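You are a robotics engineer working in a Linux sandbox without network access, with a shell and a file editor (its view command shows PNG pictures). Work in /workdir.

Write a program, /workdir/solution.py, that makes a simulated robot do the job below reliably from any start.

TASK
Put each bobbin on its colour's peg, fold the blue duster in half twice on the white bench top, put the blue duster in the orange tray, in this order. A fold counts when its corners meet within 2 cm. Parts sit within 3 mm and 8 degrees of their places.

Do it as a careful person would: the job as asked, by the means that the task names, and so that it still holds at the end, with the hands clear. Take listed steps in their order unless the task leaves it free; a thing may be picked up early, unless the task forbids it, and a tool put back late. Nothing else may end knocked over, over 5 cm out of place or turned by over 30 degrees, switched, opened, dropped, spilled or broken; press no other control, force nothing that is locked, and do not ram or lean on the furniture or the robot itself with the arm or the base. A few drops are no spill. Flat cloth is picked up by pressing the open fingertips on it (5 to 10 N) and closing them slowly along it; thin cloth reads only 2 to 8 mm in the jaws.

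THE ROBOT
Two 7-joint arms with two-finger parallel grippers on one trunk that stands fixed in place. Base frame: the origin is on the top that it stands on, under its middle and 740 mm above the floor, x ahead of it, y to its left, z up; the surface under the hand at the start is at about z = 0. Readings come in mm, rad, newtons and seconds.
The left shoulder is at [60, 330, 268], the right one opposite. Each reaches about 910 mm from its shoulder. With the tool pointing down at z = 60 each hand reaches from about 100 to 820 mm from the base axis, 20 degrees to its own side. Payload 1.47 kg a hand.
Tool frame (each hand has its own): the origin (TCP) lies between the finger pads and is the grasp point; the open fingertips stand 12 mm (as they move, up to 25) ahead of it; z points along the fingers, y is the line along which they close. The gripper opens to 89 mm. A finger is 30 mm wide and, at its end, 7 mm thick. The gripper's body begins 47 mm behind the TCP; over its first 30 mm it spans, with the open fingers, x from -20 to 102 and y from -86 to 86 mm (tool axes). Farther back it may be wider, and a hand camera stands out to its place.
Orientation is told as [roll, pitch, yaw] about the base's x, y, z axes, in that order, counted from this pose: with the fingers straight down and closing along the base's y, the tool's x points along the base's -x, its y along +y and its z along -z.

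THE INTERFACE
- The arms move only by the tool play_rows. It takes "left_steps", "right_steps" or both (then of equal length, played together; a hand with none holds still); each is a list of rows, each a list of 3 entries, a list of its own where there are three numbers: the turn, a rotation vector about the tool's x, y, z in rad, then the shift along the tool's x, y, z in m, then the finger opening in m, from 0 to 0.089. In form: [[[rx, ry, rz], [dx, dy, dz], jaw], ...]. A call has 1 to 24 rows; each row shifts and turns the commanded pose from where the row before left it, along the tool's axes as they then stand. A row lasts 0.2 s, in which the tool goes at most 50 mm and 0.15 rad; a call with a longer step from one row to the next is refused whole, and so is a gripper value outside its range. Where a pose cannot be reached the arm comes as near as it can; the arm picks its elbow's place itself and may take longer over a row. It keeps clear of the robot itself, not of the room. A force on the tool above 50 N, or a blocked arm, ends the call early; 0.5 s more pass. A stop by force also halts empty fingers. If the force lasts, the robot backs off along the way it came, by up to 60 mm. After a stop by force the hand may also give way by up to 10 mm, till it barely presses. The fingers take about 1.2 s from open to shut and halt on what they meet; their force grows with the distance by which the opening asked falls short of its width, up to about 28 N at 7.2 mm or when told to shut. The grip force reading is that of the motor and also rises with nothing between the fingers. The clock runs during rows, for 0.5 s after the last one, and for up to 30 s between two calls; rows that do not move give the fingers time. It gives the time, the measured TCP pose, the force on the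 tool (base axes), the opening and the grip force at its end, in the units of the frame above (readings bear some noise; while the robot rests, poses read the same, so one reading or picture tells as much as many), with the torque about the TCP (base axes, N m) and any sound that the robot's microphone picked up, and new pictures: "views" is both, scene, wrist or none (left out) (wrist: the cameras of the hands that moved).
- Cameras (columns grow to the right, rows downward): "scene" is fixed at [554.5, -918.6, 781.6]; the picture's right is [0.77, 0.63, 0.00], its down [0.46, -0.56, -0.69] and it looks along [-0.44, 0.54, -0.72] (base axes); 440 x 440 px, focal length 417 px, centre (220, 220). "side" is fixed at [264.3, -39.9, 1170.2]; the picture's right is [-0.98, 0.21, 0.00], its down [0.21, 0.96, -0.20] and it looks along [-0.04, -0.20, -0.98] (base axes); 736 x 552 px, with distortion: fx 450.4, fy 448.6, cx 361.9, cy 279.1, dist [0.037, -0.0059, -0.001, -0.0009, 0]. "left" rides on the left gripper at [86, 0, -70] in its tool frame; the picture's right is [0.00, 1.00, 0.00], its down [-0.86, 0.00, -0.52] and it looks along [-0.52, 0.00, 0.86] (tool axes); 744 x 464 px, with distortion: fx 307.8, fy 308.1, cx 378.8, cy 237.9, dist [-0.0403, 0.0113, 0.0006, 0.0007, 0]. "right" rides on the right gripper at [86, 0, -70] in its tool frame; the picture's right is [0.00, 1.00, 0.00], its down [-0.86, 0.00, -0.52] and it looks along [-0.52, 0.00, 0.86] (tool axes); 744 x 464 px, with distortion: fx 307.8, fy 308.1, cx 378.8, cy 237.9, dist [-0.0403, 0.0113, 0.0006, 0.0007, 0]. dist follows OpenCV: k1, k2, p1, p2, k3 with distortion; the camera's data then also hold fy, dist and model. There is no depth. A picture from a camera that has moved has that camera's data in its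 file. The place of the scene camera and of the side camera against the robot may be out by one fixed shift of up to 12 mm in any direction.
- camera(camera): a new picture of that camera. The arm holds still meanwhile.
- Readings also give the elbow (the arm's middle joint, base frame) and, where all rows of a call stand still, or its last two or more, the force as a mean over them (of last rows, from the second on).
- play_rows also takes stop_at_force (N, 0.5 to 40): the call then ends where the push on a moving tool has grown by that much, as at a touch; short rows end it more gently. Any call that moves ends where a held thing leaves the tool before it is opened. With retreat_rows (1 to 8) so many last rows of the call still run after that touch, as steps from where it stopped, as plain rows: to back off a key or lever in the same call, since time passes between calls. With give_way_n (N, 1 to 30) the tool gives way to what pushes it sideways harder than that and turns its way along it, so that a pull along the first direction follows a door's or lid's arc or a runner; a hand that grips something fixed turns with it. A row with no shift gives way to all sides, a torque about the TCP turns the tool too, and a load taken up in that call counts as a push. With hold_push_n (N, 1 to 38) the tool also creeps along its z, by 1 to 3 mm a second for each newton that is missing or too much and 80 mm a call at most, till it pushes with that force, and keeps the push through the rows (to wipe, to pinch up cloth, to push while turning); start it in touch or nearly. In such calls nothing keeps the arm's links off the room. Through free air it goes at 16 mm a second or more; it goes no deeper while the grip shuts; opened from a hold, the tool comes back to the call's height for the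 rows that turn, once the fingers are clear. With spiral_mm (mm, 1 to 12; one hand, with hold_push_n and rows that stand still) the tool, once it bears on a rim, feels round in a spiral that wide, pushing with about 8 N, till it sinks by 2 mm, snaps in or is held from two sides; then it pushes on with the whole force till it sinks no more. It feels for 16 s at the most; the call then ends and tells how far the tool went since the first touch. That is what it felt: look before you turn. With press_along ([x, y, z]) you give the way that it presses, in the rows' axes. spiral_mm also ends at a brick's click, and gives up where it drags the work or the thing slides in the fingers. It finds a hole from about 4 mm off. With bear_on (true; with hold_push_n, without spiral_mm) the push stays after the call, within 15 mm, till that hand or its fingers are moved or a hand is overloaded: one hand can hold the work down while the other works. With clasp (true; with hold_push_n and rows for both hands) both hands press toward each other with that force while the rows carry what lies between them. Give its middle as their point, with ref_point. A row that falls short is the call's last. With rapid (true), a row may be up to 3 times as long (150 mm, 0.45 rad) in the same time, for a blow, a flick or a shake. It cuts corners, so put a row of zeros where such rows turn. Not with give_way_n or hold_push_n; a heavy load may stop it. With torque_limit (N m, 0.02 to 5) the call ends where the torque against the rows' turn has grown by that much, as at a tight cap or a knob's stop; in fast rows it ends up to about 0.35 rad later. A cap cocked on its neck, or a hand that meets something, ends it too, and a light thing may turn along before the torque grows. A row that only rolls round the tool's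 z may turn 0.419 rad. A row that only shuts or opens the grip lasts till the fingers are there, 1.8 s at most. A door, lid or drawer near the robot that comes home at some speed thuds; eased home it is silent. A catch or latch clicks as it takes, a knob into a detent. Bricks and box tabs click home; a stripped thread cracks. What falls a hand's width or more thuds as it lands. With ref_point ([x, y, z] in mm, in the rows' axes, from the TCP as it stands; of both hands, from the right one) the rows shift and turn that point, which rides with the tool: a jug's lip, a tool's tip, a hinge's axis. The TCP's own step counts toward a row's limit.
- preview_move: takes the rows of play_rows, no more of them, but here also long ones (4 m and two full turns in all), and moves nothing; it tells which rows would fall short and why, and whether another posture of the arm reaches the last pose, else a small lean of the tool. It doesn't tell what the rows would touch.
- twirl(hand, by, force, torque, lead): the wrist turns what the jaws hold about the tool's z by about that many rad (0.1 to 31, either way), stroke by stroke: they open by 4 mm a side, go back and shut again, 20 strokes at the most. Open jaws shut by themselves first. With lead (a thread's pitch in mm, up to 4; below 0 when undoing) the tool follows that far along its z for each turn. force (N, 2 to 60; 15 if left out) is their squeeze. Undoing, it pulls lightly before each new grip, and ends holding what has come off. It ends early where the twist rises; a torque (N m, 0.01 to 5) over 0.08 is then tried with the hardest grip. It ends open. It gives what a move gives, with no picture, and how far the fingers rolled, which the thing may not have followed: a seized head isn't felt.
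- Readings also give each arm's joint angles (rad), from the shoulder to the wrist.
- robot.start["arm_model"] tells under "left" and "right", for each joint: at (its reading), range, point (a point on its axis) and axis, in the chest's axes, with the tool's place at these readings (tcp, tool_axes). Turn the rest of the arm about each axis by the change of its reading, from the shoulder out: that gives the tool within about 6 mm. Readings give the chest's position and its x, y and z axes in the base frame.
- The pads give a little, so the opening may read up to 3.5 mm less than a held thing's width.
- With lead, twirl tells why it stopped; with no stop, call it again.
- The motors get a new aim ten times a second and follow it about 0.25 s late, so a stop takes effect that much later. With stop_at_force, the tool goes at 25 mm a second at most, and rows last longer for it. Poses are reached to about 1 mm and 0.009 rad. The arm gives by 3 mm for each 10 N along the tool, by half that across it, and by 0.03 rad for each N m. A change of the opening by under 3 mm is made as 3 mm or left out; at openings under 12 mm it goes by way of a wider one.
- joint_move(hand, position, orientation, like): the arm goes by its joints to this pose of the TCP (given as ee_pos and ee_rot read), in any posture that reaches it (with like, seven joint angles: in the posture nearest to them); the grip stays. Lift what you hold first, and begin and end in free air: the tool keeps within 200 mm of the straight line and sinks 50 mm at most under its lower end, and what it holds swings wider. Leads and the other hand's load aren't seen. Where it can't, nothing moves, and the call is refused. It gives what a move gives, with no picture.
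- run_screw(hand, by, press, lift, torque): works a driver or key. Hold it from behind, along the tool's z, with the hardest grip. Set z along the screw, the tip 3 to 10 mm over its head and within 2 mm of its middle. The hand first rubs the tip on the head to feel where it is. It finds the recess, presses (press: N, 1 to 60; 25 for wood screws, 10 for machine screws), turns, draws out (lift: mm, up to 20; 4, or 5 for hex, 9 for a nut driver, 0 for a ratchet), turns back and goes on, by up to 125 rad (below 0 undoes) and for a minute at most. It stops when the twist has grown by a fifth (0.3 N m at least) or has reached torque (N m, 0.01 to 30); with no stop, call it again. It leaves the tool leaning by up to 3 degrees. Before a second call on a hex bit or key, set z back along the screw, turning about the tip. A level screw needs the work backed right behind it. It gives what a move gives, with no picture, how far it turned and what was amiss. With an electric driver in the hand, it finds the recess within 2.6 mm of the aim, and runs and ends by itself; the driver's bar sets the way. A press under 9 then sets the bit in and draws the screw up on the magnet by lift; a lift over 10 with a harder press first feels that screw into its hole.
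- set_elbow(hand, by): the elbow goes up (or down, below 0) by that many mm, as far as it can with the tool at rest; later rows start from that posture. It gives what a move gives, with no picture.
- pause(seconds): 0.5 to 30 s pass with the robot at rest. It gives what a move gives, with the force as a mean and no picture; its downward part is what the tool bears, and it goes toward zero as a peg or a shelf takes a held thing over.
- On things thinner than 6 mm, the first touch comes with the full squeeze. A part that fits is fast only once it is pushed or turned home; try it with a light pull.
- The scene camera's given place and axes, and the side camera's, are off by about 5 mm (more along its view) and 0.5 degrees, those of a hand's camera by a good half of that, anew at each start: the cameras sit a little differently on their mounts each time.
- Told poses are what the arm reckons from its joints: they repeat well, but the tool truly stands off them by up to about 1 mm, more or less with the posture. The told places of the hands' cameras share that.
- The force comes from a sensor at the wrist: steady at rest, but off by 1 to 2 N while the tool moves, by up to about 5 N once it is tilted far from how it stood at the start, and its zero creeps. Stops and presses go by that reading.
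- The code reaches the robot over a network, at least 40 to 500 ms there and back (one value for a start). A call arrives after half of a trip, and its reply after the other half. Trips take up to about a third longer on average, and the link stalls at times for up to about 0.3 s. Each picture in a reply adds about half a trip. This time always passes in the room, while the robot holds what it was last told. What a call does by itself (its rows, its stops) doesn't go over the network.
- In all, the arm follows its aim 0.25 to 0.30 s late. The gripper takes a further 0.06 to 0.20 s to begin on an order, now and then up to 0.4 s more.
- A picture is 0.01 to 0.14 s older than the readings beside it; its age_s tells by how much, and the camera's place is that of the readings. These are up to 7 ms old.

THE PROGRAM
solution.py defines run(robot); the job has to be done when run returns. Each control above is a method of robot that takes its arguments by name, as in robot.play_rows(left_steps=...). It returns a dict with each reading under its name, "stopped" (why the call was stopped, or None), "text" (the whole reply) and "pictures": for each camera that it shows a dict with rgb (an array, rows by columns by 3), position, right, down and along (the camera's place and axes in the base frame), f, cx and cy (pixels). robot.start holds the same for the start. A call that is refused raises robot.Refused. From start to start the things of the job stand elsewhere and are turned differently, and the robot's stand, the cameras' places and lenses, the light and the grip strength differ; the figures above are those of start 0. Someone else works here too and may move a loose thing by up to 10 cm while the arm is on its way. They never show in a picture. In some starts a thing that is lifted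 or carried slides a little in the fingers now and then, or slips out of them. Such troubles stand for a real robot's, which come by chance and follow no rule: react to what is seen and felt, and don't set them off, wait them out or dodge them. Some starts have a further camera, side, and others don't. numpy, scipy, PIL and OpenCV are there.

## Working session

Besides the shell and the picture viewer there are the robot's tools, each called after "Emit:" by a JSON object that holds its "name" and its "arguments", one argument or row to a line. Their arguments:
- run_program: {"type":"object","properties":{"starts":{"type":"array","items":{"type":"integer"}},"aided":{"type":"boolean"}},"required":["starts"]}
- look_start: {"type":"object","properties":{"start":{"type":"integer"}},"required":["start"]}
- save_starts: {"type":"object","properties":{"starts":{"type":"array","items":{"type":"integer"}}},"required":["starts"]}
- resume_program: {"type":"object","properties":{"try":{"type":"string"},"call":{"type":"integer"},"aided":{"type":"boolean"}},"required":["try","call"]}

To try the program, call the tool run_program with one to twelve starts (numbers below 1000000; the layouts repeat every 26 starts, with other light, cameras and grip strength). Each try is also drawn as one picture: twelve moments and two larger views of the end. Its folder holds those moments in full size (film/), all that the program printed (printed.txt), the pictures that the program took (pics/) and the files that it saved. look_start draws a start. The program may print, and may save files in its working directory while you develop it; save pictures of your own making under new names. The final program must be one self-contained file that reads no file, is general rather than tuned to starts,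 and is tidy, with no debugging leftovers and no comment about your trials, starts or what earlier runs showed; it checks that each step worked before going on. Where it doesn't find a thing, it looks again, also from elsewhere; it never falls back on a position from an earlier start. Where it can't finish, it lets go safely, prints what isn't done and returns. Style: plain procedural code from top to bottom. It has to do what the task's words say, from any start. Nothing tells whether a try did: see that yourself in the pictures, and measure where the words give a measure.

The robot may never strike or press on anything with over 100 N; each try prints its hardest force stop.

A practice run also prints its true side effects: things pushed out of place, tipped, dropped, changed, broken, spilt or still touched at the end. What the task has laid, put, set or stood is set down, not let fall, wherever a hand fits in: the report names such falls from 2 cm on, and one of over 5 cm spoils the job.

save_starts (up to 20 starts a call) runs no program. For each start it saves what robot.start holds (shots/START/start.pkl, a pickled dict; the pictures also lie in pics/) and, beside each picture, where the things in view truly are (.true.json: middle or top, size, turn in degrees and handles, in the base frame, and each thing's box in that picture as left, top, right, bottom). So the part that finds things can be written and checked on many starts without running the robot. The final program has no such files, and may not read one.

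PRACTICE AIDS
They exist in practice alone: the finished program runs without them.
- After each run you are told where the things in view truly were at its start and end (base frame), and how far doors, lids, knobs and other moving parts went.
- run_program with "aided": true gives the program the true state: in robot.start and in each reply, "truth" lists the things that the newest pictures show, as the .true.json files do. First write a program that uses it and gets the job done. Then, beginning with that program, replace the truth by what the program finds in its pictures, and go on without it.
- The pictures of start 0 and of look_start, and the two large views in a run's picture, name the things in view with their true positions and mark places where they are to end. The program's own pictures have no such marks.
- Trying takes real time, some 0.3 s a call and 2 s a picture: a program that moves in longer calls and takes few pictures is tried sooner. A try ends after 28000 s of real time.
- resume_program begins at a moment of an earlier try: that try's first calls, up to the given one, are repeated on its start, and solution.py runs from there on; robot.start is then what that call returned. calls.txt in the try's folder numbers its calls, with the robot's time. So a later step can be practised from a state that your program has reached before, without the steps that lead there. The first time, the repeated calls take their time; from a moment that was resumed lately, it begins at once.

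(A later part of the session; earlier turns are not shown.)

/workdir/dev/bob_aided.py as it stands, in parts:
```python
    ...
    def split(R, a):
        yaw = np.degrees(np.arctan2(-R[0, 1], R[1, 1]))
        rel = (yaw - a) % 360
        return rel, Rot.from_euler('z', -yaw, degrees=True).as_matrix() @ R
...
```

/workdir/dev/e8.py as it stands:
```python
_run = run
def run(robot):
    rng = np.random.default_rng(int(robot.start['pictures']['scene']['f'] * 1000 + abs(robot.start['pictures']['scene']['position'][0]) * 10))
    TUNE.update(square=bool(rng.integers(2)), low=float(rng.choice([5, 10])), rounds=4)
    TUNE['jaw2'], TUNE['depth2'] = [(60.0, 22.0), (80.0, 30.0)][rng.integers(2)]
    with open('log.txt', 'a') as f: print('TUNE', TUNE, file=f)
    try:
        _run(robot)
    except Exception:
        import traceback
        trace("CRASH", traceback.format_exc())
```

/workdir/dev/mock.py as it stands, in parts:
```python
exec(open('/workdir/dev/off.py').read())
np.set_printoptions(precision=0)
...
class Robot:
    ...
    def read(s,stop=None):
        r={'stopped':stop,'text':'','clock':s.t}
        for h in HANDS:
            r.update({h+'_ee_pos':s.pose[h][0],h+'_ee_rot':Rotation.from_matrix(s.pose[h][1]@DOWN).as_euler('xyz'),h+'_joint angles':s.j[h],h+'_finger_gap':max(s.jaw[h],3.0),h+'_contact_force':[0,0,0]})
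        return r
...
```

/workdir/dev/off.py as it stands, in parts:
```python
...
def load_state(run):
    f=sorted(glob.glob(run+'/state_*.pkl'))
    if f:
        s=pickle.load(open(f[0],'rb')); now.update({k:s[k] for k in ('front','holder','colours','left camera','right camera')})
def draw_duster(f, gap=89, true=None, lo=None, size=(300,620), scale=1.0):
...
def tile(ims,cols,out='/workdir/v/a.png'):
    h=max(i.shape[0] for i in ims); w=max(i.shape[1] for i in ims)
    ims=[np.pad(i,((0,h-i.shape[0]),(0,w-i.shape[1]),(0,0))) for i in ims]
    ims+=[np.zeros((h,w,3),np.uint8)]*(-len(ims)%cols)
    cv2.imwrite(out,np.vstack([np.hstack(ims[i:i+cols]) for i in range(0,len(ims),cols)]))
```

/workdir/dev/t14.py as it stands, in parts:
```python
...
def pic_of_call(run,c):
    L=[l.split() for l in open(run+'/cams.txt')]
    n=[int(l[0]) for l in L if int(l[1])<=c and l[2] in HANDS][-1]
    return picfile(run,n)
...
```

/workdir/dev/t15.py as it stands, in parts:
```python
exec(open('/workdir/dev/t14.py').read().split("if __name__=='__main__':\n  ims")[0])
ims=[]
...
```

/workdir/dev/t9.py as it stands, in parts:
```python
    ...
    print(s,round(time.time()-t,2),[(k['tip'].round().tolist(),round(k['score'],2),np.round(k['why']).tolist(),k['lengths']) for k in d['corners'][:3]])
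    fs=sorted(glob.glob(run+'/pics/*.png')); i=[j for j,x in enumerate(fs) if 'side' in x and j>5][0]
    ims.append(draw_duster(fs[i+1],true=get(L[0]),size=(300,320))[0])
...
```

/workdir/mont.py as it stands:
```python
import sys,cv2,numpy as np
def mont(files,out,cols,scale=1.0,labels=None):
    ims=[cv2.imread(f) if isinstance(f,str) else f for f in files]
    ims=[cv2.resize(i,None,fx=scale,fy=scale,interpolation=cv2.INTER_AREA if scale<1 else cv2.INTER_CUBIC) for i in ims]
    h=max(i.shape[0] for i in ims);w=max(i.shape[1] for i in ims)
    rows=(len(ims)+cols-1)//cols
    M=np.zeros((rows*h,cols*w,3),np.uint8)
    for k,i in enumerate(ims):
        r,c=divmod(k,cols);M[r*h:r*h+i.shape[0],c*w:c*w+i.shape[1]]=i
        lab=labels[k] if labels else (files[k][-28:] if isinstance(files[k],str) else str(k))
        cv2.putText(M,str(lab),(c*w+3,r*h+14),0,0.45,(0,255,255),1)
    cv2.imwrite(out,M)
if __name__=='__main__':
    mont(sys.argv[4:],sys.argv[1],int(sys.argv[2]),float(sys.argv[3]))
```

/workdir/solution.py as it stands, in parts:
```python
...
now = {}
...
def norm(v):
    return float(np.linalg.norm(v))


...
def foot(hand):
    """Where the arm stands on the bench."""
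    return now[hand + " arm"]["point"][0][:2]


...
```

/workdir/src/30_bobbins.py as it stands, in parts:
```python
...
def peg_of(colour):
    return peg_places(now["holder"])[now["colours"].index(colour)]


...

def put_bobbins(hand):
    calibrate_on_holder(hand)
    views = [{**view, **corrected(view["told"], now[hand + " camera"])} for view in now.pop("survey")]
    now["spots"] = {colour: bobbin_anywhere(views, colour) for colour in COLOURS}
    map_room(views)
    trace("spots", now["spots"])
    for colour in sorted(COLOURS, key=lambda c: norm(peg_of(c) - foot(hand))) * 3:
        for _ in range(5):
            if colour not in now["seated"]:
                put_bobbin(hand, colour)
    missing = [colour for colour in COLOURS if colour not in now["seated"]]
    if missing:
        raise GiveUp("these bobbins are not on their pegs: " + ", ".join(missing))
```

```bash
cd /workdir; python3 - <<'E'
def sub(f,a,b):
    s=open(f).read(); assert a in s,(f,a); open(f,'w').write(s.replace(a,b,1))
f='src/30_bobbins.py'
sub(f,'''def put_bobbins(hand):''','''def turn_of(hand, colour):
    """Pegs close to the arm come first, as the hand leans over the others there; then the bobbins nearest the holder."""
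    spot = now["spots"][colour]
    return min(norm(peg_of(colour) - foot(hand)), 165), np.inf if spot is None else norm(spot[:2] - now["holder"][:2])


def put_bobbins(hand):''')
sub(f,'key=lambda c: norm(peg_of(c) - foot(hand))) * 3','key=lambda c: turn_of(hand, c)) * 3')
E
python3 build.py dev/e8.py; python3 -m pyflakes solution.py 2>/dev/null | head
```

```text
1674 lines
```

Emit:
{"name": "run_program", "arguments": {
  "starts": [34,36,5,26,29,7,12,21,37,41,23,50],
  "aided": true
}}

```text
start 34: the program ran to its end; ended at 704 s after 363 calls; force stops 0; side effects: none; picture: runs/012_start34/film.png
truly, at the start (base frame, mm): bobbin holder middle [70.0, -502.0, 24.0], turned 153.0 degrees; red wire bobbin middle [388.0, -779.0, 23.0], turned 156.0 degrees; white wire bobbin middle [316.0, -511.0, 23.0], turned 166.0 degrees; green wire bobbin middle [376.0, -682.0, 23.0], turned -179.0 degrees; blue wire bobbin middle [410.0, -429.0, 23.0], turned 35.0 degrees; black wire bobbin middle [271.0, -728.0, 23.0], turned 102.0 degrees; yellow wire bobbin middle [303.0, -629.0, 23.0], turned -130.0 degrees; blue duster middle [299.0, -272.0, 22.0], its own corners [[279.0, -302.0, 1.0], [199.0, -220.0, 1.0], [342.0, -274.0, 33.0], [374.0, -397.0, 1.0]], 21% lying open; white bench top top [110.0, -260.0, 0.0], turned 90.0 degrees; cloth tray top [260.0, 125.0, 4.0], turned 90.0 degrees; orange tray middle [260.0, 125.0, 14.0], turned 90.0 degrees
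truly, at the end (base frame, mm): bobbin holder middle [70.0, -503.0, 24.0], turned 153.0 degrees; red wire bobbin middle [146.0, -503.0, 33.0], turned 147.0 degrees; white wire bobbin middle [86.0, -472.0, 33.0], turned 111.0 degrees; green wire bobbin middle [26.0, -441.0, 33.0], turned 123.0 degrees; blue wire bobbin middle [115.0, -564.0, 33.0], turned -25.0 degrees; black wire bobbin middle [55.0, -532.0, 33.0], turned 73.0 degrees; yellow wire bobbin middle [-6.0, -502.0, 33.0], turned 171.0 degrees; blue duster middle [289.0, -492.0, 15.0], its own corners [[193.0, -366.0, 1.0], [360.0, -630.0, 1.0], [416.0, -416.0, 1.0], [258.0, -393.0, 12.0]], 28% lying open; white bench top top [110.0, -260.0, 0.0], turned 90.0 degrees; cloth tray top [260.0, 125.0, 4.0], turned 90.0 degrees
Not done: the duster could not be spread out

start 36: the program ran to its end; ended at 453 s after 301 calls; force stops 0; side effects: none; picture: runs/012_start36/film.png
truly, at the start (base frame, mm): bobbin holder middle [99.0, -523.0, 24.0], turned 143.0 degrees; red wire bobbin middle [211.0, -331.0, 23.0], turned -127.0 degrees; white wire bobbin middle [402.0, -315.0, 23.0], turned -165.0 degrees; green wire bobbin middle [321.0, -304.0, 23.0], turned 60.0 degrees; blue wire bobbin middle [301.0, -411.0, 23.0], turned -99.0 degrees; black wire bobbin middle [431.0, -456.0, 23.0], turned -1.0 degrees; yellow wire bobbin middle [343.0, -569.0, 23.0], turned -167.0 degrees; blue duster middle [339.0, -68.0, 20.0], its own corners [[311.0, -86.0, 1.0], [261.0, 19.0, 3.0], [400.0, -87.0, 1.0], [354.0, -229.0, 1.0]], 23% lying open; white bench top top [160.0, -110.0, 0.0], turned 90.0 degrees; cloth tray top [310.0, 275.0, 4.0], turned 90.0 degrees
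truly, at the end (base frame, mm): bobbin holder middle [99.0, -523.0, 24.0], turned 143.0 degrees; red wire bobbin middle [173.0, -536.0, 33.0], turned 176.0 degrees; white wire bobbin middle [119.0, -496.0, 33.0], turned 122.0 degrees; green wire bobbin middle [65.0, -455.0, 33.0], turned -50.0 degrees; blue wire bobbin middle [132.0, -591.0, 33.0], turned -153.0 degrees; black wire bobbin middle [78.0, -550.0, 33.0], turned -69.0 degrees; yellow wire bobbin middle [23.0, -509.0, 33.0], turned 132.0 degrees; blue duster middle [316.0, -62.0, 3.0], its own corners [[465.0, 140.0, 7.0], [484.0, -235.0, 4.0], [287.0, -259.0, 2.0], [296.0, 105.0, 12.0]], 70% lying open; white bench top top [160.0, -110.0, 0.0], turned 90.0 degrees; cloth tray top [331.0, 268.0, 4.0], turned 94.0 degrees; orange tray middle [331.0, 268.0, 14.0], turned 94.0 degrees
Not done: the duster could not be spread out

start 5: the program ran to its end; ended at 680 s after 382 calls; force stops 0; side effects: none; picture: runs/012_start5/film.png
truly, at the start (base frame, mm): bobbin holder middle [126.0, -522.0, 24.0], turned -145.0 degrees; red wire bobbin middle [301.0, -405.0, 23.0], turned -169.0 degrees; white wire bobbin middle [376.0, -380.0, 23.0], turned 94.0 degrees; green wire bobbin middle [445.0, -443.0, 23.0], turned 78.0 degrees; blue wire bobbin middle [459.0, -559.0, 23.0], turned -165.0 degrees; black wire bobbin middle [307.0, -549.0, 23.0], turned -34.0 degrees; yellow wire bobbin middle [311.0, -623.0, 23.0], turned 65.0 degrees; blue duster middle [319.0, -166.0, 20.0], its own corners [[309.0, -204.0, 1.0], [209.0, -157.0, 3.0], [372.0, -148.0, 1.0], [393.0, -298.0, 1.0]], 27% lying open; white bench top top [160.0, -210.0, 0.0], turned 90.0 degrees; cloth tray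 top [310.0, 175.0, 4.0], turned 90.0 degrees; orange tray middle [310.0, 175.0, 14.0], turned 90.0 degrees
truly, at the end (base frame, mm): bobbin holder middle [128.0, -520.0, 24.0], turned -145.0 degrees; red wire bobbin middle [164.0, -454.0, 33.0], turned 158.0 degrees; white wire bobbin middle [108.0, -493.0, 33.0], turned 29.0 degrees; green wire bobbin middle [53.0, -532.0, 33.0], turned 2.0 degrees; blue wire bobbin middle [203.0, -510.0, 33.0], turned 173.0 degrees; black wire bobbin middle [147.0, -549.0, 33.0], turned -62.0 degrees; yellow wire bobbin middle [92.0, -587.0, 33.0], turned 30.0 degrees; blue duster middle [285.0, -183.0, 6.0], its own corners [[287.0, -342.0, 2.0], [379.0, -398.0, 1.0], [418.0, -43.0, 11.0], [267.0, 0.0, 3.0]], 51% lying open; white bench top top [160.0, -210.0, 0.0], turned 90.0 degrees; cloth tray top [311.0, 174.0, 4.0], turned 90.0 degrees; orange tray middle [311.0, 174.0, 14.0], turned 90.0 degrees
Not done: the duster could not be spread out

start 26: the program ran to its end; ended at 563 s after 307 calls; force stops 0; side effects: none; picture: runs/012_start26/film.png
truly, at the start (base frame, mm): bobbin holder middle [61.0, -539.0, 24.0], turned 91.0 degrees; red wire bobbin middle [276.0, -560.0, 23.0], turned 75.0 degrees; white wire bobbin middle [372.0, -533.0, 23.0], turned -3.0 degrees; green wire bobbin middle [382.0, -600.0, 23.0], turned 54.0 degrees; blue wire bobbin middle [393.0, -397.0, 23.0], turned 12.0 degrees; black wire bobbin middle [303.0, -465.0, 23.0], turned -161.0 degrees; yellow wire bobbin middle [319.0, -702.0, 23.0], turned 135.0 degrees; blue duster middle [256.0, -198.0, 19.0], its own corners [[223.0, -225.0, 1.0], [145.0, -143.0, 1.0], [313.0, -187.0, 1.0], [335.0, -334.0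, 1.0]], 29% lying open; white bench top top [110.0, -260.0, 0.0], turned 90.0 degrees; cloth tray top [260.0, 125.0, 4.0], turned 90.0 degrees; orange tray middle [260.0, 125.0, 14.0], turned 90.0 degrees
truly, at the end (base frame, mm): bobbin holder middle [60.0, -539.0, 24.0], turned 91.0 degrees; red wire bobbin middle [95.0, -606.0, 33.0], turned 39.0 degrees; white wire bobbin middle [95.0, -538.0, 33.0], turned -49.0 degrees; green wire bobbin middle [93.0, -470.0, 33.0], turned 23.0 degrees; blue wire bobbin middle [27.0, -608.0, 33.0], turned -74.0 degrees; black wire bobbin middle [27.0, -539.0, 33.0], turned 129.0 degrees; yellow wire bobbin middle [25.0, -471.0, 33.0], turned 87.0 degrees; blue duster middle [247.0, -222.0, 3.0], its own corners [[378.0, -15.0, 2.0], [398.0, -392.0, 12.0], [252.0, -424.0, 1.0], [240.0, -56.0, 2.0]], 65% lying open; white bench top top [110.0, -260.0, 0.0], turned 90.0 degrees; cloth tray top [260.0, 125.0, 4.0], turned 90.0 degrees
Not done: the duster could not be spread out

start 29: the program ran to its end; ended at 713 s after 381 calls; force stops 0; side effects: none; picture: runs/012_start29/film.png
truly, at the start (base frame, mm): bobbin holder middle [25.0, -517.0, 24.0], turned 52.0 degrees; red wire bobbin middle [247.0, -567.0, 23.0], turned 81.0 degrees; white wire bobbin middle [378.0, -569.0, 23.0], turned 68.0 degrees; green wire bobbin middle [387.0, -497.0, 23.0], turned -112.0 degrees; blue wire bobbin middle [331.0, -741.0, 23.0], turned 96.0 degrees; black wire bobbin middle [280.0, -463.0, 23.0], turned -143.0 degrees; yellow wire bobbin middle [339.0, -669.0, 23.0], turned -1.0 degrees; blue duster middle [302.0, -249.0, 20.0], its own corners [[279.0, -280.0, 1.0], [196.0, -205.0, 1.0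], [386.0, -241.0, 1.0], [389.0, -383.0, 1.0]], 25% lying open; white bench top top [110.0, -260.0, 0.0], turned 90.0 degrees; cloth tray top [260.0, 125.0, 4.0], turned 90.0 degrees; orange tray middle [260.0, 125.0, 14.0], turned 90.0 degrees
truly, at the end (base frame, mm): bobbin holder middle [25.0, -517.0, 24.0], turned 52.0 degrees; red wire bobbin middle [10.0, -592.0, 33.0], turned 32.0 degrees; white wire bobbin middle [52.0, -537.0, 33.0], turned 13.0 degrees; green wire bobbin middle [94.0, -484.0, 33.0], turned -132.0 degrees; blue wire bobbin middle [-44.0, -549.0, 33.0], turned 37.0 degrees; black wire bobbin middle [-2.0, -496.0, 33.0], turned 138.0 degrees; yellow wire bobbin middle [41.0, -442.0, 33.0], turned -50.0 degrees; blue duster middle [205.0, -249.0, 10.0], its own corners [[285.0, -202.0, 4.0], [256.0, -20.0, 5.0], [294.0, -313.0, 17.0], [165.0, -476.0, 1.0]], 44% lying open; white bench top top [110.0, -260.0, 0.0], turned 90.0 degrees; cloth tray top [260.0, 125.0, 4.0], turned 90.0 degrees; orange tray middle [260.0, 125.0, 14.0], turned 90.0 degrees
Not done: the duster could not be spread out

start 7: the program ran to its end; ended at 658 s after 356 calls; force stops 0; side effects: none; picture: runs/012_start7/film.png
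truly, at the start (base frame, mm): bobbin holder middle [89.0, -621.0, 24.0], turned -140.0 degrees; red wire bobbin middle [269.0, -486.0, 23.0], turned 5.0 degrees; white wire bobbin middle [331.0, -596.0, 23.0], turned -25.0 degrees; green wire bobbin middle [393.0, -530.0, 23.0], turned 11.0 degrees; blue wire bobbin middle [320.0, -742.0, 23.0], turned -18.0 degrees; black wire bobbin middle [412.0, -442.0, 23.0], turned 98.0 degrees; yellow wire bobbin middle [397.0, -740.0, 23.0], turned -12.0 degrees; blue duster middle [237.0, -260.0, 22.0], its own corners [[225.0, -280.0, 1.0], [135.0, -226.0, 2.0], [280.0, -255.0, 16.0], [265.0, -369.0, 9.0]], 19% lying open; cloth tray top [260.0, 125.0, 4.0], turned 90.0 degrees; orange tray middle [260.0, 125.0, 14.0], turned 90.0 degrees
truly, at the end (base frame, mm): bobbin holder middle [89.0, -621.0, 24.0], turned -140.0 degrees; red wire bobbin middle [119.0, -551.0, 33.0], turned -33.0 degrees; white wire bobbin middle [67.0, -594.0, 33.0], turned -69.0 degrees; green wire bobbin middle [15.0, -639.0, 33.0], turned -56.0 degrees; blue wire bobbin middle [163.0, -602.0, 33.0], turned -45.0 degrees; black wire bobbin middle [111.0, -647.0, 33.0], turned 35.0 degrees; yellow wire bobbin middle [59.0, -690.0, 33.0], turned -52.0 degrees; blue duster middle [323.0, -377.0, 6.0], its own corners [[452.0, -129.0, 18.0], [168.0, -335.0, 14.0], [305.0, -646.0, 13.0], [289.0, -330.0, 18.0]], 46% lying open; white bench top top [110.0, -260.0, 0.0], turned 90.0 degrees; cloth tray top [260.0, 125.0, 4.0], turned 90.0 degrees
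Not done: the duster could not be spread out

start 12: the program ran to its end; ended at 533 s after 298 calls; force stops 1, the hardest at 50 N; side effects: none; picture: runs/012_start12/film.png
truly, at the start (base frame, mm): bobbin holder middle [18.0, -554.0, 24.0], turned 76.0 degrees; red wire bobbin middle [165.0, -562.0, 23.0], turned 95.0 degrees; white wire bobbin middle [358.0, -445.0, 23.0], turned -105.0 degrees; green wire bobbin middle [354.0, -632.0, 23.0], turned 133.0 degrees; blue wire bobbin middle [166.0, -732.0, 23.0], turned 10.0 degrees; black wire bobbin middle [249.0, -407.0, 23.0], turned 155.0 degrees; yellow wire bobbin middle [367.0, -723.0, 23.0], turned -65.0 degrees; blue duster middle [321.0, -204.0, 22.0], its own corners [[309.0, -240.0, 1.0], [205.0, -161.0, 2.0], [388.0, -187.0, 1.0], [437.0, -312.0, 2.0]], 22% lying open; white bench top top [110.0, -260.0, 0.0], turned 90.0 degrees; cloth tray top [260.0, 125.0, 4.0], turned 90.0 degrees; orange tray middle [260.0, 125.0, 14.0], turned 90.0 degrees
truly, at the end (base frame, mm): bobbin holder middle [18.0, -554.0, 24.0], turned 76.0 degrees; red wire bobbin middle [34.0, -628.0, 33.0], turned 67.0 degrees; white wire bobbin middle [51.0, -562.0, 33.0], turned -171.0 degrees; green wire bobbin middle [68.0, -497.0, 33.0], turned 91.0 degrees; blue wire bobbin middle [-32.0, -612.0, 33.0], turned -23.0 degrees; black wire bobbin middle [-15.0, -545.0, 33.0], turned 67.0 degrees; yellow wire bobbin middle [1.0, -480.0, 33.0], turned -124.0 degrees; blue duster middle [203.0, -223.0, 16.0], its own corners [[187.0, -143.0, 4.0], [297.0, -115.0, 1.0], [203.0, -284.0, 44.0], [276.0, -332.0, 1.0]], 22% lying open; white bench top top [110.0, -260.0, 0.0], turned 90.0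 degrees; cloth tray top [260.0, 125.0, 4.0], turned 90.0 degrees; orange tray middle [260.0, 125.0, 14.0], turned 90.0 degrees
Not done: the duster could not be spread out

start 21: the program ran to its end; ended at 368 s after 270 calls; force stops 0; side effects: none; picture: runs/012_start21/film.png
truly, at the start (base frame, mm): bobbin holder middle [20.0, -535.0, 24.0], turned 27.0 degrees; red wire bobbin middle [313.0, -827.0, 23.0], turned 10.0 degrees; white wire bobbin middle [327.0, -435.0, 23.0], turned 161.0 degrees; green wire bobbin middle [365.0, -717.0, 23.0], turned -110.0 degrees; blue wire bobbin middle [286.0, -640.0, 23.0], turned 171.0 degrees; black wire bobbin middle [253.0, -487.0, 23.0], turned 32.0 degrees; yellow wire bobbin middle [388.0, -553.0, 23.0], turned 41.0 degrees; blue duster middle [228.0, -220.0, 22.0], its own corners [[225.0, -241.0, 1.0], [121.0, -198.0, 7.0], [276.0, -209.0, 15.0], [313.0, -351.0, 6.0]], 20% lying open; white bench top top [110.0, -260.0, 0.0], turned 90.0 degrees; cloth tray top [260.0, 125.0, 4.0], turned 90.0 degrees; orange tray middle [260.0, 125.0, 14.0], turned 90.0 degrees
truly, at the end (base frame, mm): bobbin holder middle [18.0, -534.0, 24.0], turned 28.0 degrees; red wire bobbin middle [-26.0, -596.0, 33.0], turned -34.0 degrees; white wire bobbin middle [33.0, -563.0, 33.0], turned 87.0 degrees; green wire bobbin middle [93.0, -532.0, 33.0], turned -113.0 degrees; blue wire bobbin middle [-59.0, -536.0, 33.0], turned 101.0 degrees; black wire bobbin middle [1.0, -504.0, 33.0], turned -36.0 degrees; yellow wire bobbin middle [40.0, -515.0, 30.0], turned -15.0 degrees; blue duster middle [228.0, -220.0, 22.0], its own corners [[225.0, -241.0, 1.0], [121.0, -198.0, 7.0], [276.0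, -209.0, 15.0], [313.0, -351.0, 6.0]], 20% lying open; white bench top top [110.0, -260.0, 0.0], turned 90.0 degrees; cloth tray top [260.0, 125.0, 4.0], turned 90.0 degrees
Not done: these bobbins are not on their pegs: yellow

start 37: the program ran to its end; ended at 606 s after 341 calls; force stops 0; side effects: none; picture: runs/012_start37/film.png
truly, at the start (base frame, mm): bobbin holder middle [225.0, -561.0, 24.0], turned -120.0 degrees; red wire bobbin middle [206.0, -213.0, 23.0], turned -19.0 degrees; white wire bobbin middle [433.0, -327.0, 23.0], turned -70.0 degrees; green wire bobbin middle [466.0, -480.0, 23.0], turned -24.0 degrees; blue wire bobbin middle [292.0, -388.0, 23.0], turned 125.0 degrees; black wire bobbin middle [329.0, -310.0, 23.0], turned 125.0 degrees; yellow wire bobbin middle [452.0, -582.0, 23.0], turned 40.0 degrees; blue duster middle [326.0, -79.0, 21.0], its own corners [[310.0, -102.0, 1.0], [213.0, -52.0, 8.0], [370.0, -63.0, 1.0], [417.0, -200.0, 17.0]], 24% lying open; white bench top top [160.0, -110.0, 0.0], turned 90.0 degrees; cloth tray top [310.0, 275.0, 4.0], turned 90.0 degrees; orange tray middle [310.0, 275.0, 14.0], turned 90.0 degrees
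truly, at the end (base frame, mm): bobbin holder middle [225.0, -561.0, 24.0], turned -120.0 degrees; red wire bobbin middle [230.0, -485.0, 33.0], turned -100.0 degrees; white wire bobbin middle [196.0, -544.0, 33.0], turned -129.0 degrees; green wire bobbin middle [162.0, -602.0, 33.0], turned -73.0 degrees; blue wire bobbin middle [289.0, -519.0, 33.0], turned 113.0 degrees; black wire bobbin middle [254.0, -577.0, 33.0], turned 69.0 degrees; yellow wire bobbin middle [220.0, -636.0, 33.0], turned 11.0 degrees; blue duster middle [298.0, -5.0, 13.0], its own corners [[275.0, -181.0, 4.0], [254.0, 12.0, 3.0], [359.0, 138.0, 1.0], [454.0, -139.0, 1.0]], 36% lying open; white bench top top [160.0, -110.0, 0.0], turned 90.0 degrees; cloth tray top [310.0, 275.0, 4.0], turned 90.0 degrees; orange tray middle [310.0, 275.0, 14.0], turned 90.0 degrees
Not done: the duster could not be spread out

start 41: the program ran to its end; ended at 790 s after 466 calls; force stops 0; side effects: none; picture: runs/012_start41/film.png
truly, at the start (base frame, mm): bobbin holder middle [37.0, -172.0, 24.0], turned 177.0 degrees; red wire bobbin middle [450.0, -150.0, 23.0], turned 56.0 degrees; white wire bobbin middle [348.0, -174.0, 23.0], turned -65.0 degrees; green wire bobbin middle [463.0, -498.0, 23.0], turned -85.0 degrees; blue wire bobbin middle [262.0, -433.0, 23.0], turned -79.0 degrees; black wire bobbin middle [283.0, -312.0, 23.0], turned -74.0 degrees; yellow wire bobbin middle [371.0, -435.0, 23.0], turned 89.0 degrees; blue duster middle [350.0, 18.0, 22.0], its own corners [[341.0, -5.0, 1.0], [232.0, 32.0, 8.0], [376.0, 26.0, 20.0], [421.0, -102.0, 1.0]], 21% lying open; white bench top top [160.0, -10.0, 0.0], turned 90.0 degrees; cloth tray top [310.0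, 375.0, 4.0], turned 90.0 degrees
truly, at the end (base frame, mm): bobbin holder middle [37.0, -172.0, 24.0], turned 177.0 degrees; red wire bobbin middle [106.0, -141.0, 33.0], turned 108.0 degrees; white wire bobbin middle [39.0, -139.0, 33.0], turned -42.0 degrees; green wire bobbin middle [-29.0, -135.0, 33.0], turned 69.0 degrees; blue wire bobbin middle [104.0, -209.0, 33.0], turned 35.0 degrees; black wire bobbin middle [35.0, -206.0, 33.0], turned 24.0 degrees; yellow wire bobbin middle [-32.0, -203.0, 33.0], turned -176.0 degrees; blue duster middle [254.0, 41.0, 9.0], its own corners [[364.0, 226.0, 20.0], [377.0, -123.0, 7.0], [271.0, -118.0, 3.0], [263.0, 162.0, 39.0]], 46% lying open; white bench top top [160.0, -10.0, 0.0], turned 90.0 degrees; cloth tray top [310.0, 375.0, 4.0], turned 90.0 degrees; orange tray middle [310.0, 375.0, 14.0], turned 90.0 degrees
Not done: the duster could not be spread out

start 23: the program ran to its end; ended at 707 s after 396 calls; force stops 0; side effects: none; picture: runs/012_start23/film.png
truly, at the start (base frame, mm): bobbin holder middle [67.0, -500.0, 24.0], turned 22.0 degrees; red wire bobbin middle [311.0, -589.0, 23.0], turned 86.0 degrees; white wire bobbin middle [183.0, -685.0, 23.0], turned 5.0 degrees; green wire bobbin middle [376.0, -726.0, 23.0], turned -80.0 degrees; blue wire bobbin middle [481.0, -370.0, 23.0], turned 137.0 degrees; black wire bobbin middle [342.0, -508.0, 23.0], turned -2.0 degrees; yellow wire bobbin middle [439.0, -572.0, 23.0], turned -138.0 degrees; blue duster middle [248.0, -192.0, 20.0], its own corners [[222.0, -210.0, 1.0], [175.0, -107.0, 1.0], [315.0, -212.0, 1.0], [229.0, -334.0, 1.0]], 25% lying open; white bench top top [160.0, -210.0, 0.0], turned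 90.0 degrees; cloth tray top [310.0, 175.0, 4.0], turned 90.0 degrees; orange tray middle [310.0, 175.0, 14.0], turned 90.0 degrees
truly, at the end (base frame, mm): bobbin holder middle [67.0, -500.0, 24.0], turned 23.0 degrees; red wire bobbin middle [17.0, -558.0, 33.0], turned 88.0 degrees; white wire bobbin middle [80.0, -532.0, 33.0], turned -8.0 degrees; green wire bobbin middle [143.0, -506.0, 33.0], turned -98.0 degrees; blue wire bobbin middle [-9.0, -495.0, 33.0], turned 83.0 degrees; black wire bobbin middle [55.0, -469.0, 33.0], turned -47.0 degrees; yellow wire bobbin middle [117.0, -443.0, 33.0], turned -168.0 degrees; blue duster middle [262.0, -253.0, 8.0], its own corners [[399.0, -377.0, 1.0], [302.0, -367.0, 30.0], [290.0, -3.0, 1.0], [312.0, -311.0, 5.0]], 34% lying open; white bench top top [160.0, -210.0, 0.0], turned 90.0 degrees; cloth tray top [310.0, 175.0, 4.0], turned 90.0 degrees; orange tray middle [310.0, 175.0, 14.0], turned 90.0 degrees
Not done: the duster could not be spread out

start 50: the program ran to its end; ended at 488 s after 305 calls; force stops 0; side effects: none; picture: runs/012_start50/film.png
truly, at the start (base frame, mm): bobbin holder middle [188.0, -115.0, 24.0], turned -6.0 degrees; red wire bobbin middle [442.0, -328.0, 23.0], turned -144.0 degrees; white wire bobbin middle [371.0, -118.0, 23.0], turned -110.0 degrees; green wire bobbin middle [221.0, -339.0, 23.0], turned -69.0 degrees; blue wire bobbin middle [316.0, -249.0, 23.0], turned 134.0 degrees; black wire bobbin middle [409.0, -201.0, 23.0], turned -172.0 degrees; yellow wire bobbin middle [318.0, -343.0, 23.0], turned -85.0 degrees; blue duster middle [355.0, 122.0, 21.0], its own corners [[334.0, 92.0, 1.0], [254.0, 175.0, 1.0], [418.0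, 119.0, 1.0], [441.0, -18.0, 9.0]], 24% lying open; white bench top top [160.0, 90.0, 0.0], turned 90.0 degrees; cloth tray top [310.0, 475.0, 4.0], turned 90.0 degrees
truly, at the end (base frame, mm): bobbin holder middle [188.0, -115.0, 24.0], turned -6.0 degrees; red wire bobbin middle [116.0, -141.0, 33.0], turned -71.0 degrees; white wire bobbin middle [185.0, -149.0, 33.0], turned -90.0 degrees; green wire bobbin middle [252.0, -157.0, 33.0], turned 8.0 degrees; blue wire bobbin middle [124.0, -74.0, 33.0], turned -167.0 degrees; black wire bobbin middle [192.0, -81.0, 33.0], turned -129.0 degrees; yellow wire bobbin middle [259.0, -90.0, 33.0], turned -32.0 degrees; blue duster middle [283.0, 108.0, 11.0], its own corners [[382.0, -41.0, 7.0], [271.0, 296.0, 1.0], [374.0, 72.0, 1.0], [369.0, -4.0, 15.0]], 32% lying open; white bench top top [160.0, 90.0, 0.0], turned 90.0 degrees; cloth tray top [310.0, 475.0, 4.0], turned 90.0 degrees; orange tray middle [310.0, 475.0, 14.0], turned 90.0 degrees
Not done: the duster could not be spread out
```

```bash
cd /workdir; cat > dev/lg.py <<'E'
import sys,re
for s in sys.argv[1:]:
    L=open(f'/workdir/runs/{s}/log.txt').read()
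    print('==',s,L.split('\n')[0][5:60])
    for l in L[L.find('KEPT bobbins'):].split('\n')[1:]:
        if re.search('touched|refused|tray \(|bench end',l) or not l: continue
        l=re.sub(r'^\[(\d+)\|\d+\|c(\d+)\]\s+',r'c\2 ',l).replace(', ',',')
        l=re.sub(r'(\d)\.\d\b(?!\d)',r'\1',l) if 'corner' in l or 'pair' in l or 'lower' in l else l
        if ' seen ' in l: l=l[:95]
        if 'cloth pinched' in l: l=re.sub(r'\(\(.*\)\) [\d.]+ top \d+',lambda m:'near '+str(min((round(sum((a-b)**2 for a,b in zip(c,eval(re.search(l.split()[3][0]+r'=(\[.*?\])',l).group(1))))**.5) for c in eval(m.group(0).split(')) ')[0]+'))')))),l)
        if 'corner' in l: l=re.sub(r'\(\d+\.\d+,\d+\.\d+,\d+\.\d+\)\)','',l).replace('.00','')
        print(l.replace('cloth ','').replace('  ',' ')[:170])
E
python3 dev/lg.py 012_start26 012_start36 012_start5
```

```text
== 012_start26 {'square': False, 'low': 10.0, 'jaw2': 60.0, 'depth2': 
c145 seen pic 39 area 0.35 (((332,-335),0.53),((398,-147),0.18),((118,-181),0.01),((248,-329),0
c145 survey ((223,-225,1),(145,-143,1),(313,-187,1),(335,-334,1)) 0.29 top 62
c148 corner right [ 398 -147] 0.18 ([ 398 -144],0.12,(108,120), False
c155 pinched right near 59 r=[379,-156,19]/3.2
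c158 hanging ((290,-49,89),(229,-89,188),(299,-63,463),(301,-40,299)) 0.11 top 554 r=[304,-52,531]/3.2
c163 seen pic 43 area 0.43 (((405,-359),0.02),((323,-224),0.01),((289,-275),0.01),((194,-577),0
c163 trailing ((321,-225,1),(238,-374,1),(300,-546,4),(333,-404,30)) 0.36 top 49 r=[305,-585,21]/3.2
c166 corner left [ 323 -224] 0.01 ([ 318 -226],0.02,(33,30), False
c173 pinched left near 34 l=[335,-242,17]/2.3 r=[304,-585,21]/3.2
c175 stretched 208.56 True (0.20,-3.40,-0.20) (-0.60,3.00,-0.20)
c176 taut ((352,-17,410),(359,-240,104),(346,-380,367),(355,-265,209)) 0.15 top 410 l=[355,-14,375]/2.3 r=[355,-441,374]/3.2
c177 STOPPED play_rows stopped in row 24 (right hand): the arm was blocked (forearm on something outside); the commanded pose is now (231.20,-59.30,139.90) (0.40,-2.00,-0
c186 seen pic 47 area 0.46 (((388,-281),0.86),((303,-14),0.11),((182,-459),0.09),((204,-115),0.
c186 survey ((311,-20,12),(388,-280,5),(282,-409,19),(286,-309,2)) 0.39 top 28 l=[380,447,375]/59.9
c189 corner right [ 331 -491] 0 ([ 331. -491],0.01,(120,82.50), False
c196 pinched right near 46 l=[380,447,375]/59.9 r=[316,-475,19]/3.2
c199 hanging ((280,-11,129),(276,-94,175),(316,-31,481),(366,-78,353)) 0.09 top 557 l=[380,447,375]/59.9 r=[307,-53,533]/3.2
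c204 seen pic 51 area 0.40 (((235,-234),0.55),((300,-630),0.35),((402,-317),0.19),((325,-647),0
c204 trailing ((213,-259,1),(262,-358,1),(283,-540,14),(339,-477,2)) 0.34 top 51 l=[384,-150,325]/59.9 r=[305,-586,21]/3.2
c207 corner left [ 235 -234. ] 0.55 ([ 235 -233],0.46,(55.50,99), False
c214 pinched left near 23 l=[238,-256,16]/5.6 r=[305,-586,21]/3.2
c216 stretched 189.99 True (0.40,-3.00,0.00) (-0.20,3.10,-0.60)
c217 taut ((332,-28,376),(396,-233,99),(351,-369,334),(376,-288,238)) 0.15 top 399 l=[355,-32,376]/7.6 r=[355,-422,374]/3.2
c224 seen pic 55 area 0.36 (((385,-276),0.83),((197,-61),0.01),((267,-432),0.00),((211,-35),0.0
c224 trailing ((196,-57,21),(385,-275,5),(187,-374,29),(246,-299,2)) 0.32 top 37 l=[219,-58,22]/5.6 r=[385,-308,325]/59.6
c227 corner right [ 385. -276] 0.83 ([ 385 -276],0.94,(120,105), False
c234 pinched right near 8 l=[219,-58,22]/5.6 r=[364,-271,18]/2.9
c236 stretched 162.84 True (0.10,-2.40,-0.10) (-0.30,2.90,-0.30)
c237 taut ((336,-44,375),(359,-393,382),(330,-420,43),(311,-46,61)) 0.13 top 390 l=[355,-59,376]/4.3 r=[357,-394,374]/2.9
c257 seen pic 64 area 0.66 (((377,-427),1.00),((357,-39),0.20))
c257 survey ((217,-40,12),(230,-405,12),(377,-426,1),(349,-48,1)) 0.58 top 32 l=[380,445,374]/59.6
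c257 pair 3.12 (([356 -38],0.20),([ 377. -427],1.00)) (False,135.24) (False,224.39)
c262 corner left [356 -38] 0.20 ([357 -38],0.17,(102,120), False
c267 STOPPED play_rows stopped in row 3 (left hand): the held thing left the tool; the commanded pose is now the measured one (342.30,-56.80,25.00) (-0.20,0.40,2.50) (0.8
c269 pinched left near 12 l=[342,-57,20]/2.3
c273 corner right [ 377. -427] 1 ([ 377. -427.],0.97,(120,96), False
c280 pinched right near 3 l=[345,-84,19]/2.3 r=[362,-410,17]/2.3
c282 stretched 169.87 False (0.20,0.00,0.00) (-0.60,-0.30,-0.50)
c283 taut ((317,-13,42),(334,-394,33),(356,-396,378),(361,-60,365)) 0.16 top 393 l=[357,-56,375]/2.3 r=[356,-396,376]/2.3
c303 seen pic 75 area 0.76 (((375,-18),0.59))
c303 survey ((378,-15,2),(398,-392,12),(252,-424,1),(240,-56,2)) 0.65 top 17 l=[380,447,375]/59.9
c307 GAVE UP the duster could not be spread out
== 012_start36 {'square': True, 'low': 10.0, 'jaw2': 80.0, 'depth2': 3
c149 seen pic 39 area 0.28 (((479,-103),0.37),((288,-168),0.29),((456,-22),0.01),((251,48),0.00
c149 survey ((311,-86,1),(261,19,3),(400,-87,1),(354,-229,1)) 0.23 top 70
c152 corner right [251 47] 0 ([258 30],0.73,(106.50,63), False
c159 pinched right near 16 r=[273,14,20]/2.7
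c162 hanging ((434,119,187),(349,99,548),(387,122,290),(384,54,85)) 0.12 top 560 r=[351,104,532]/2.7
c166 seen pic 43 area 0.57 (((360,-47),0.83),((396,-475),0.01),((494,-223),0.00),((343,-456),0.
c166 trailing ((352,-128,3),(355,-430,38),(398,-236,15),(366,-52,5)) 0.46 top 44 r=[353,-429,22]/2.7
c169 corner left [360 -46] 0.83 ([361 -46],0.95,(100.50,120), False
c176 pinched left near 11 l=[358,-68,17]/2.7 r=[353,-430,22]/2.7
c178 stretched 218.11 True (-0.20,-3.30,0.70) (-0.50,3.30,0.00)
c179 taut ((374,-99,142),(404,-303,390),(484,-137,185),(409,143,384)) 0.33 top 395 l=[402,143,375]/2.7 r=[401,-303,374]/3.0
c186 seen pic 47 area 0.64 (((505,-168),0.98),((273,114),0.63),((291,-349),0.14),((261,-335),0.
c186 trailing ((378,-139,1),(269,-334,13),(505,-167,1),(277,96,31)) 0.54 top 33 l=[269,96,22]/2.7 r=[432,-153,325]/60.0
c189 corner right [ 505. -168] 0.98 ([ 504 -169. ],0.93,(120,120), True
c196 pinched right near 15 l=[269,96,22]/2.7 r=[476,-171,18]/2.3
c198 stretched 169.98 False (0.40,-0.50,0.20) (0.00,0.20,-0.20)
c199 taut ((396,147,34),(389,-234,16),(404,-256,374),(410,95,384)) 0.14 top 390 l=[403,100,375]/2.7 r=[404,-240,375]/2.3
c219 seen pic 56 area 0.81 (((463,141),0.99),((484,-235),0.02))
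c219 survey ((464,140,10),(484,-235,4),(287,-259,2),(294,109,12)) 0.70 top 19 l=[379,446,375]/60.0
c219 pair 2.96 (([463 141],0.99),([ 483 -235],0.02)) (True,92.95) (False,225.22)
c223 corner left [463 141] 0.99 ([468 148],1,(120,120), True
c229 STOPPED play_rows stopped in row 3 (left hand): the held thing left the tool; the commanded pose is now the measured one (446.20,132.50,63.70) (-0.40,-0.30,0.30) (0.
c230 pinched left near 35 l=[446,132,39]/0.0
c251 seen pic 64 area 0.81 (((463,141),0.95),((483,-235),0.01))
c251 survey ((464,139,10),(484,-235,4),(287,-259,2),(294,108,12)) 0.70 top 19
c251 pair 2.91 (([463 141],0.95),([ 482 -235. ],0.01)) (True,96.53) (False,222.36)
c255 corner left [463 141] 0.95 ([468 148],0.94,(120,120), True
c262 pinched left near 42 l=[447,131,45]/0.0
c283 seen pic 72 area 0.81 (((465,138),0.99),((483,-235),0.02))
c283 survey ((465,140,8),(484,-235,4),(287,-259,2),(296,106,12)) 0.70 top 19
c283 pair 2.95 (([464 137],0.99),([ 482 -235],0.02)) (True,90.48) (False,222.28)
c287 corner left [464 137] 0.99 ([468. 145],0.97,(120,120), True
c292 STOPPED play_rows stopped in row 5 (left hand): the held thing left the tool; the commanded pose is now the measured one (447.40,127.70,52.90) (-0.40,-0.40,1.40) (0.
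c294 pinched left near 48 l=[447,127,49]/0.0
c301 GAVE UP the duster could not be spread out
== 012_start5 {'square': True, 'low': 5.0, 'jaw2': 80.0, 'depth2': 30
c144 seen pic 39 area 0.33 (((391,-298),0.46),((189,-93),0.24),((441,-83),0.18),((189,-185),0.1
c144 survey ((309,-204,1),(209,-157,3),(372,-148,1),(393,-298,1)) 0.27 top 64
c147 corner right [189 -93] 0.24 ([206 -98],0.21,(60,67.50), False
c154 pinched right near 36 r=[221,-115,22]/2.8
c157 hanging ((320,19,249),(323,-4,510),(384,-1,254),(408,-89,87)) 0.14 top 554 r=[353,2,531]/2.8
c162 seen pic 43 area 0.41 (((406,-191),0.95),((304,-286),0.69),((319,-548),0.43),((496,-261),0
c162 trailing ((293,-334,8),(325,-552,6),(366,-285,3),(411,-193,5)) 0.34 top 55 r=[352,-534,23]/2.8
c165 corner left [ 405 -191] 0.95 ([ 405 -191],1,(96,120), False
c172 pinched left near 8 l=[410,-213,16]/2.8 r=[352,-534,23]/2.8
c175 stretched 230.39 True (0.10,-3.70,-0.30) (0.20,4.20,-0.60)
c176 taut ((361,-190,136),(376,-421,353),(383,-182,216),(407,63,384)) 0.23 top 402 l=[403,62,376]/2.8 r=[405,-409,375]/2.8
c184 seen pic 47 area 0.38 (((391,-254),0.98),((216,-5),0.34),((186,-321),0.12),((260,-483),0.0
c184 trailing ((393,-252,4),(265,-477,1),(305,-239,1),(270,-4,28)) 0.32 top 41 l=[267,-6,20]/2.8 r=[432,-258,325]/60.1
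c187 corner right [ 391 -253] 0.98 ([ 391 -254],0.99,(120,100.50), True
c194 pinched right near 20 l=[267,-6,20]/2.8 r=[366,-256,19]/2.5
c196 stretched 168.96 False (0.10,-3.20,0.10) (0.40,3.40,-0.40)
c197 taut ((411,-351,360),(402,-286,36),(377,-49,121),(408,-4,382)) 0.12 top 396 l=[403,-4,375]/2.8 r=[404,-342,375]/2.5
c209 seen pic 52 area 0.49 (((434,-285),0.99),((288,-347),0.36),((199,-344),0.31),((276,-7),0.0
c209 survey ((295,-336,1),(435,-283,1),(323,-41,6),(277,-10,11)) 0.42 top 60 l=[379,445,375]/59.5
c209 pair 2.60 (([276.  -7],0.08),([ 434 -285],0.99)) (False,185.66) (True,100.28)
c214 corner left [276.  -7] 0.08 ([270 -7],0.01,(60,64.50), False
c221 pinched left near 9 l=[274,-29,22]/4.3
c225 corner right [ 434 -285] 0.99 ([ 434. -281],0.49,(120,120), True
c232 pinched right near 8 l=[289,-53,22]/4.3 r=[411,-265,19]/2.8
c234 stretched 169.61 False (0.00,-0.40,-0.10) (0.40,0.80,0.00)
c235 taut ((328,-199,192),(403,-344,383),(428,-26,196),(410,-5,383)) 0.21 top 407 l=[404,-4,375]/4.3 r=[403,-343,375]/2.5
c255 seen pic 63 area 0.35 (((142,-149),0.42),((307,-37),0.33),((267,-361),0.03))
c255 survey ((205,-209,1),(273,-346,1),(306,-34,1),(286,-1,25)) 0.28 top 48 l=[380,445,375]/60.5
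c258 corner right [307 -36] 0.33 ([311 -40],0.06,(30,49.50), False
c265 pinched right near 38 l=[380,445,375]/60.5 r=[289,-36,22]/3.7
c268 hanging ((375,-38,184),(361,-13,81),(450,33,279),(387,4,544)) 0.10 top 553 l=[380,445,375]/60.5 r=[351,2,530]/3.7
c273 seen pic 67 area 0.38 (((324,-174),0.37),((470,-368),0.37),((267,-261),0.12),((431,-334),0
c273 trailing ((329,-284,1),(374,-181,15),(422,-387,1),(391,-531,36)) 0.32 top 46 l=[433,-134,324]/60.5 r=[354,-534,22]/3.7
c276 corner left [ 324. -174.] 0.37 ([ 333. -171],0.08,(63,45), False
c283 pinched left near 31 l=[348,-188,18]/3.1 r=[354,-534,22]/3.7
c285 stretched 202.87 True (0.00,-3.40,-0.20) (0.60,3.70,-0.50)
c286 taut ((388,-84,210),(421,56,389),(426,-243,151),(440,-380,388)) 0.19 top 400 l=[404,32,375]/3.1 r=[403,-383,375]/3.7
c293 seen pic 71 area 0.42 (((276,-428),0.26),((402,-290),0.17),((394,-216),0.01),((349,-128),0
c293 trailing ((308,-111,1),(285,18,37),(366,-282,1),(317,-391,8)) 0.35 top 48 l=[268,-6,23]/3.1 r=[432,-256,325]/59.5
c296 corner right [ 402. -290] 0.17 ([ 406. -298],0.42,(120,111), False
c303 pinched right near 1 l=[268,-6,23]/3.1 r=[386,-290,19]/3.1
c305 stretched 161.79 True (0.50,-2.80,-0.50) (0.20,3.20,-0.20)
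c306 taut ((400,-56,222),(429,10,389),(403,-340,374),(394,-301,118)) 0.22 top 402 l=[403,-6,374]/3.1 r=[403,-340,375]/3.1
c326 seen pic 80 area 0.42 (((182,-362),0.98),((339,-313),0.00),((288,18),0.00),((285,-350),0.0
c326 survey ((231,41,32),(288,15,13),(275,-340,17),(340,-315,11)) 0.37 top 46 l=[380,446,375]/60.1
c329 corner right [288 17] 0 ([288 17],0,(36,91.50), False
c336 pinched right near 15 l=[380,446,375]/60.1 r=[289,-4,20]/3.1
c339 hanging ((332,-25,283),(348,3,544),(301,39,175),(354,28,71)) 0.11 top 549 l=[380,446,375]/60.1 r=[351,1,530]/3.1
c344 seen pic 84 area 0.51 (((510,-485),0.43),((361,-577),0.22),((303,-541),0.01),((373,-165),0
c344 trailing ((454,-481,1),(350,-535,38),(260,-248,39),(341,-159,1)) 0.43 top 47 l=[431,-137,325]/60.1 r=[352,-536,24]/3.1
c347 corner left [ 351 -147] 0 ([ 351 -144],0.01,(45,36), False
c354 pinched left near 18 l=[345,-166,17]/3.1 r=[353,-536,24]/3.1
c356 stretched 216.03 True (-0.20,-3.10,-0.70) (0.10,3.40,0.10)
c357 taut ((443,-219,207),(400,-407,389),(349,-84,269),(388,40,373)) 0.33 top 395 l=[403,34,375]/3.1 r=[403,-408,375]/3.1
c364 seen pic 88 area 0.52 (((412,-285),0.08),((271,-429),0.02),((162,-221),0.01),((261,13),0.0
c364 trailing ((362,-264,1),(269,-431,6),(253,-128,15),(252,0,21)) 0.45 top 42 l=[268,-7,22]/3.1 r=[434,-256,326]/59.5
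c367 corner right [ 412 -284] 0.08 ([ 416 -289],0.17,(120,120), False
c374 pinched right near 25 l=[268,-7,22]/3.1 r=[394,-287,19]/1.9
c376 stretched 161.78 True (0.10,-3.10,-0.40) (0.20,3.40,-0.20)
c377 taut ((408,-323,349),(405,-397,122),(376,-19,62),(391,4,373)) 0.15 top 400 l=[402,-7,375]/3.1 r=[405,-341,375]/2.5
c382 GAVE UP the duster could not be spread out/workdir/dev/lg.py:6: SyntaxWarning: invalid escape sequence '\('
  if re.search('touched|refused|tray \(|bench end',l) or not l: continue
```

```bash
cd /workdir; cat > dev/t11.py <<'E'
exec(open('/workdir/dev/off.py').read())
import re
def picfile(run,n):
    L=[l.split() for l in open(run+'/cams.txt')]
    fs=sorted(glob.glob(run+'/pics/*.png')); fs=[f for f in fs if '/000_' not in f]
    return fs[n-1], float(L[n-1][3 if L[n-1][2]=='left' else 4])
def surveys(run):
    L=open(run+'/log.txt').readlines()
    for a,b in zip(L,L[1:]+['']):
        if ' seen pic' in a:
            n=int(re.search(r'pic (\d+)',a).group(1))
            tr=np.array(eval(re.search(r'\(\(.*?\)\)',b).group(0)),float) if ' cloth ' in b else None
            yield (*picfile(run,n),tr,re.search(r'c\d+',a).group(0)+' '+(b.split()[2] if ' cloth ' in b else ''))
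def one(f,g,tr,tag,scale=0.55):
    im=draw_duster(f,g,tr,size=(380,560),scale=scale)[0]; cv2.putText(im,tag,(2,im.shape[0]-4),0,0.45,(255,255,255),1); return im
if __name__=='__main__':
    ims=[]
    for s in sys.argv[1:]:
        run=f'runs/{s}'; load_state(run)
        ims.append([one(*x) for x in list(surveys(run))[:8]])
    n=max(map(len,ims))
    tile([c[i] if i<len(c) else c[0]*0 for i in range(n) for c in ims],len(ims))
E
python3 dev/t11.py 012_start26 012_start36 012_start5 012_start29 012_start7
```

```text
(no output)
```

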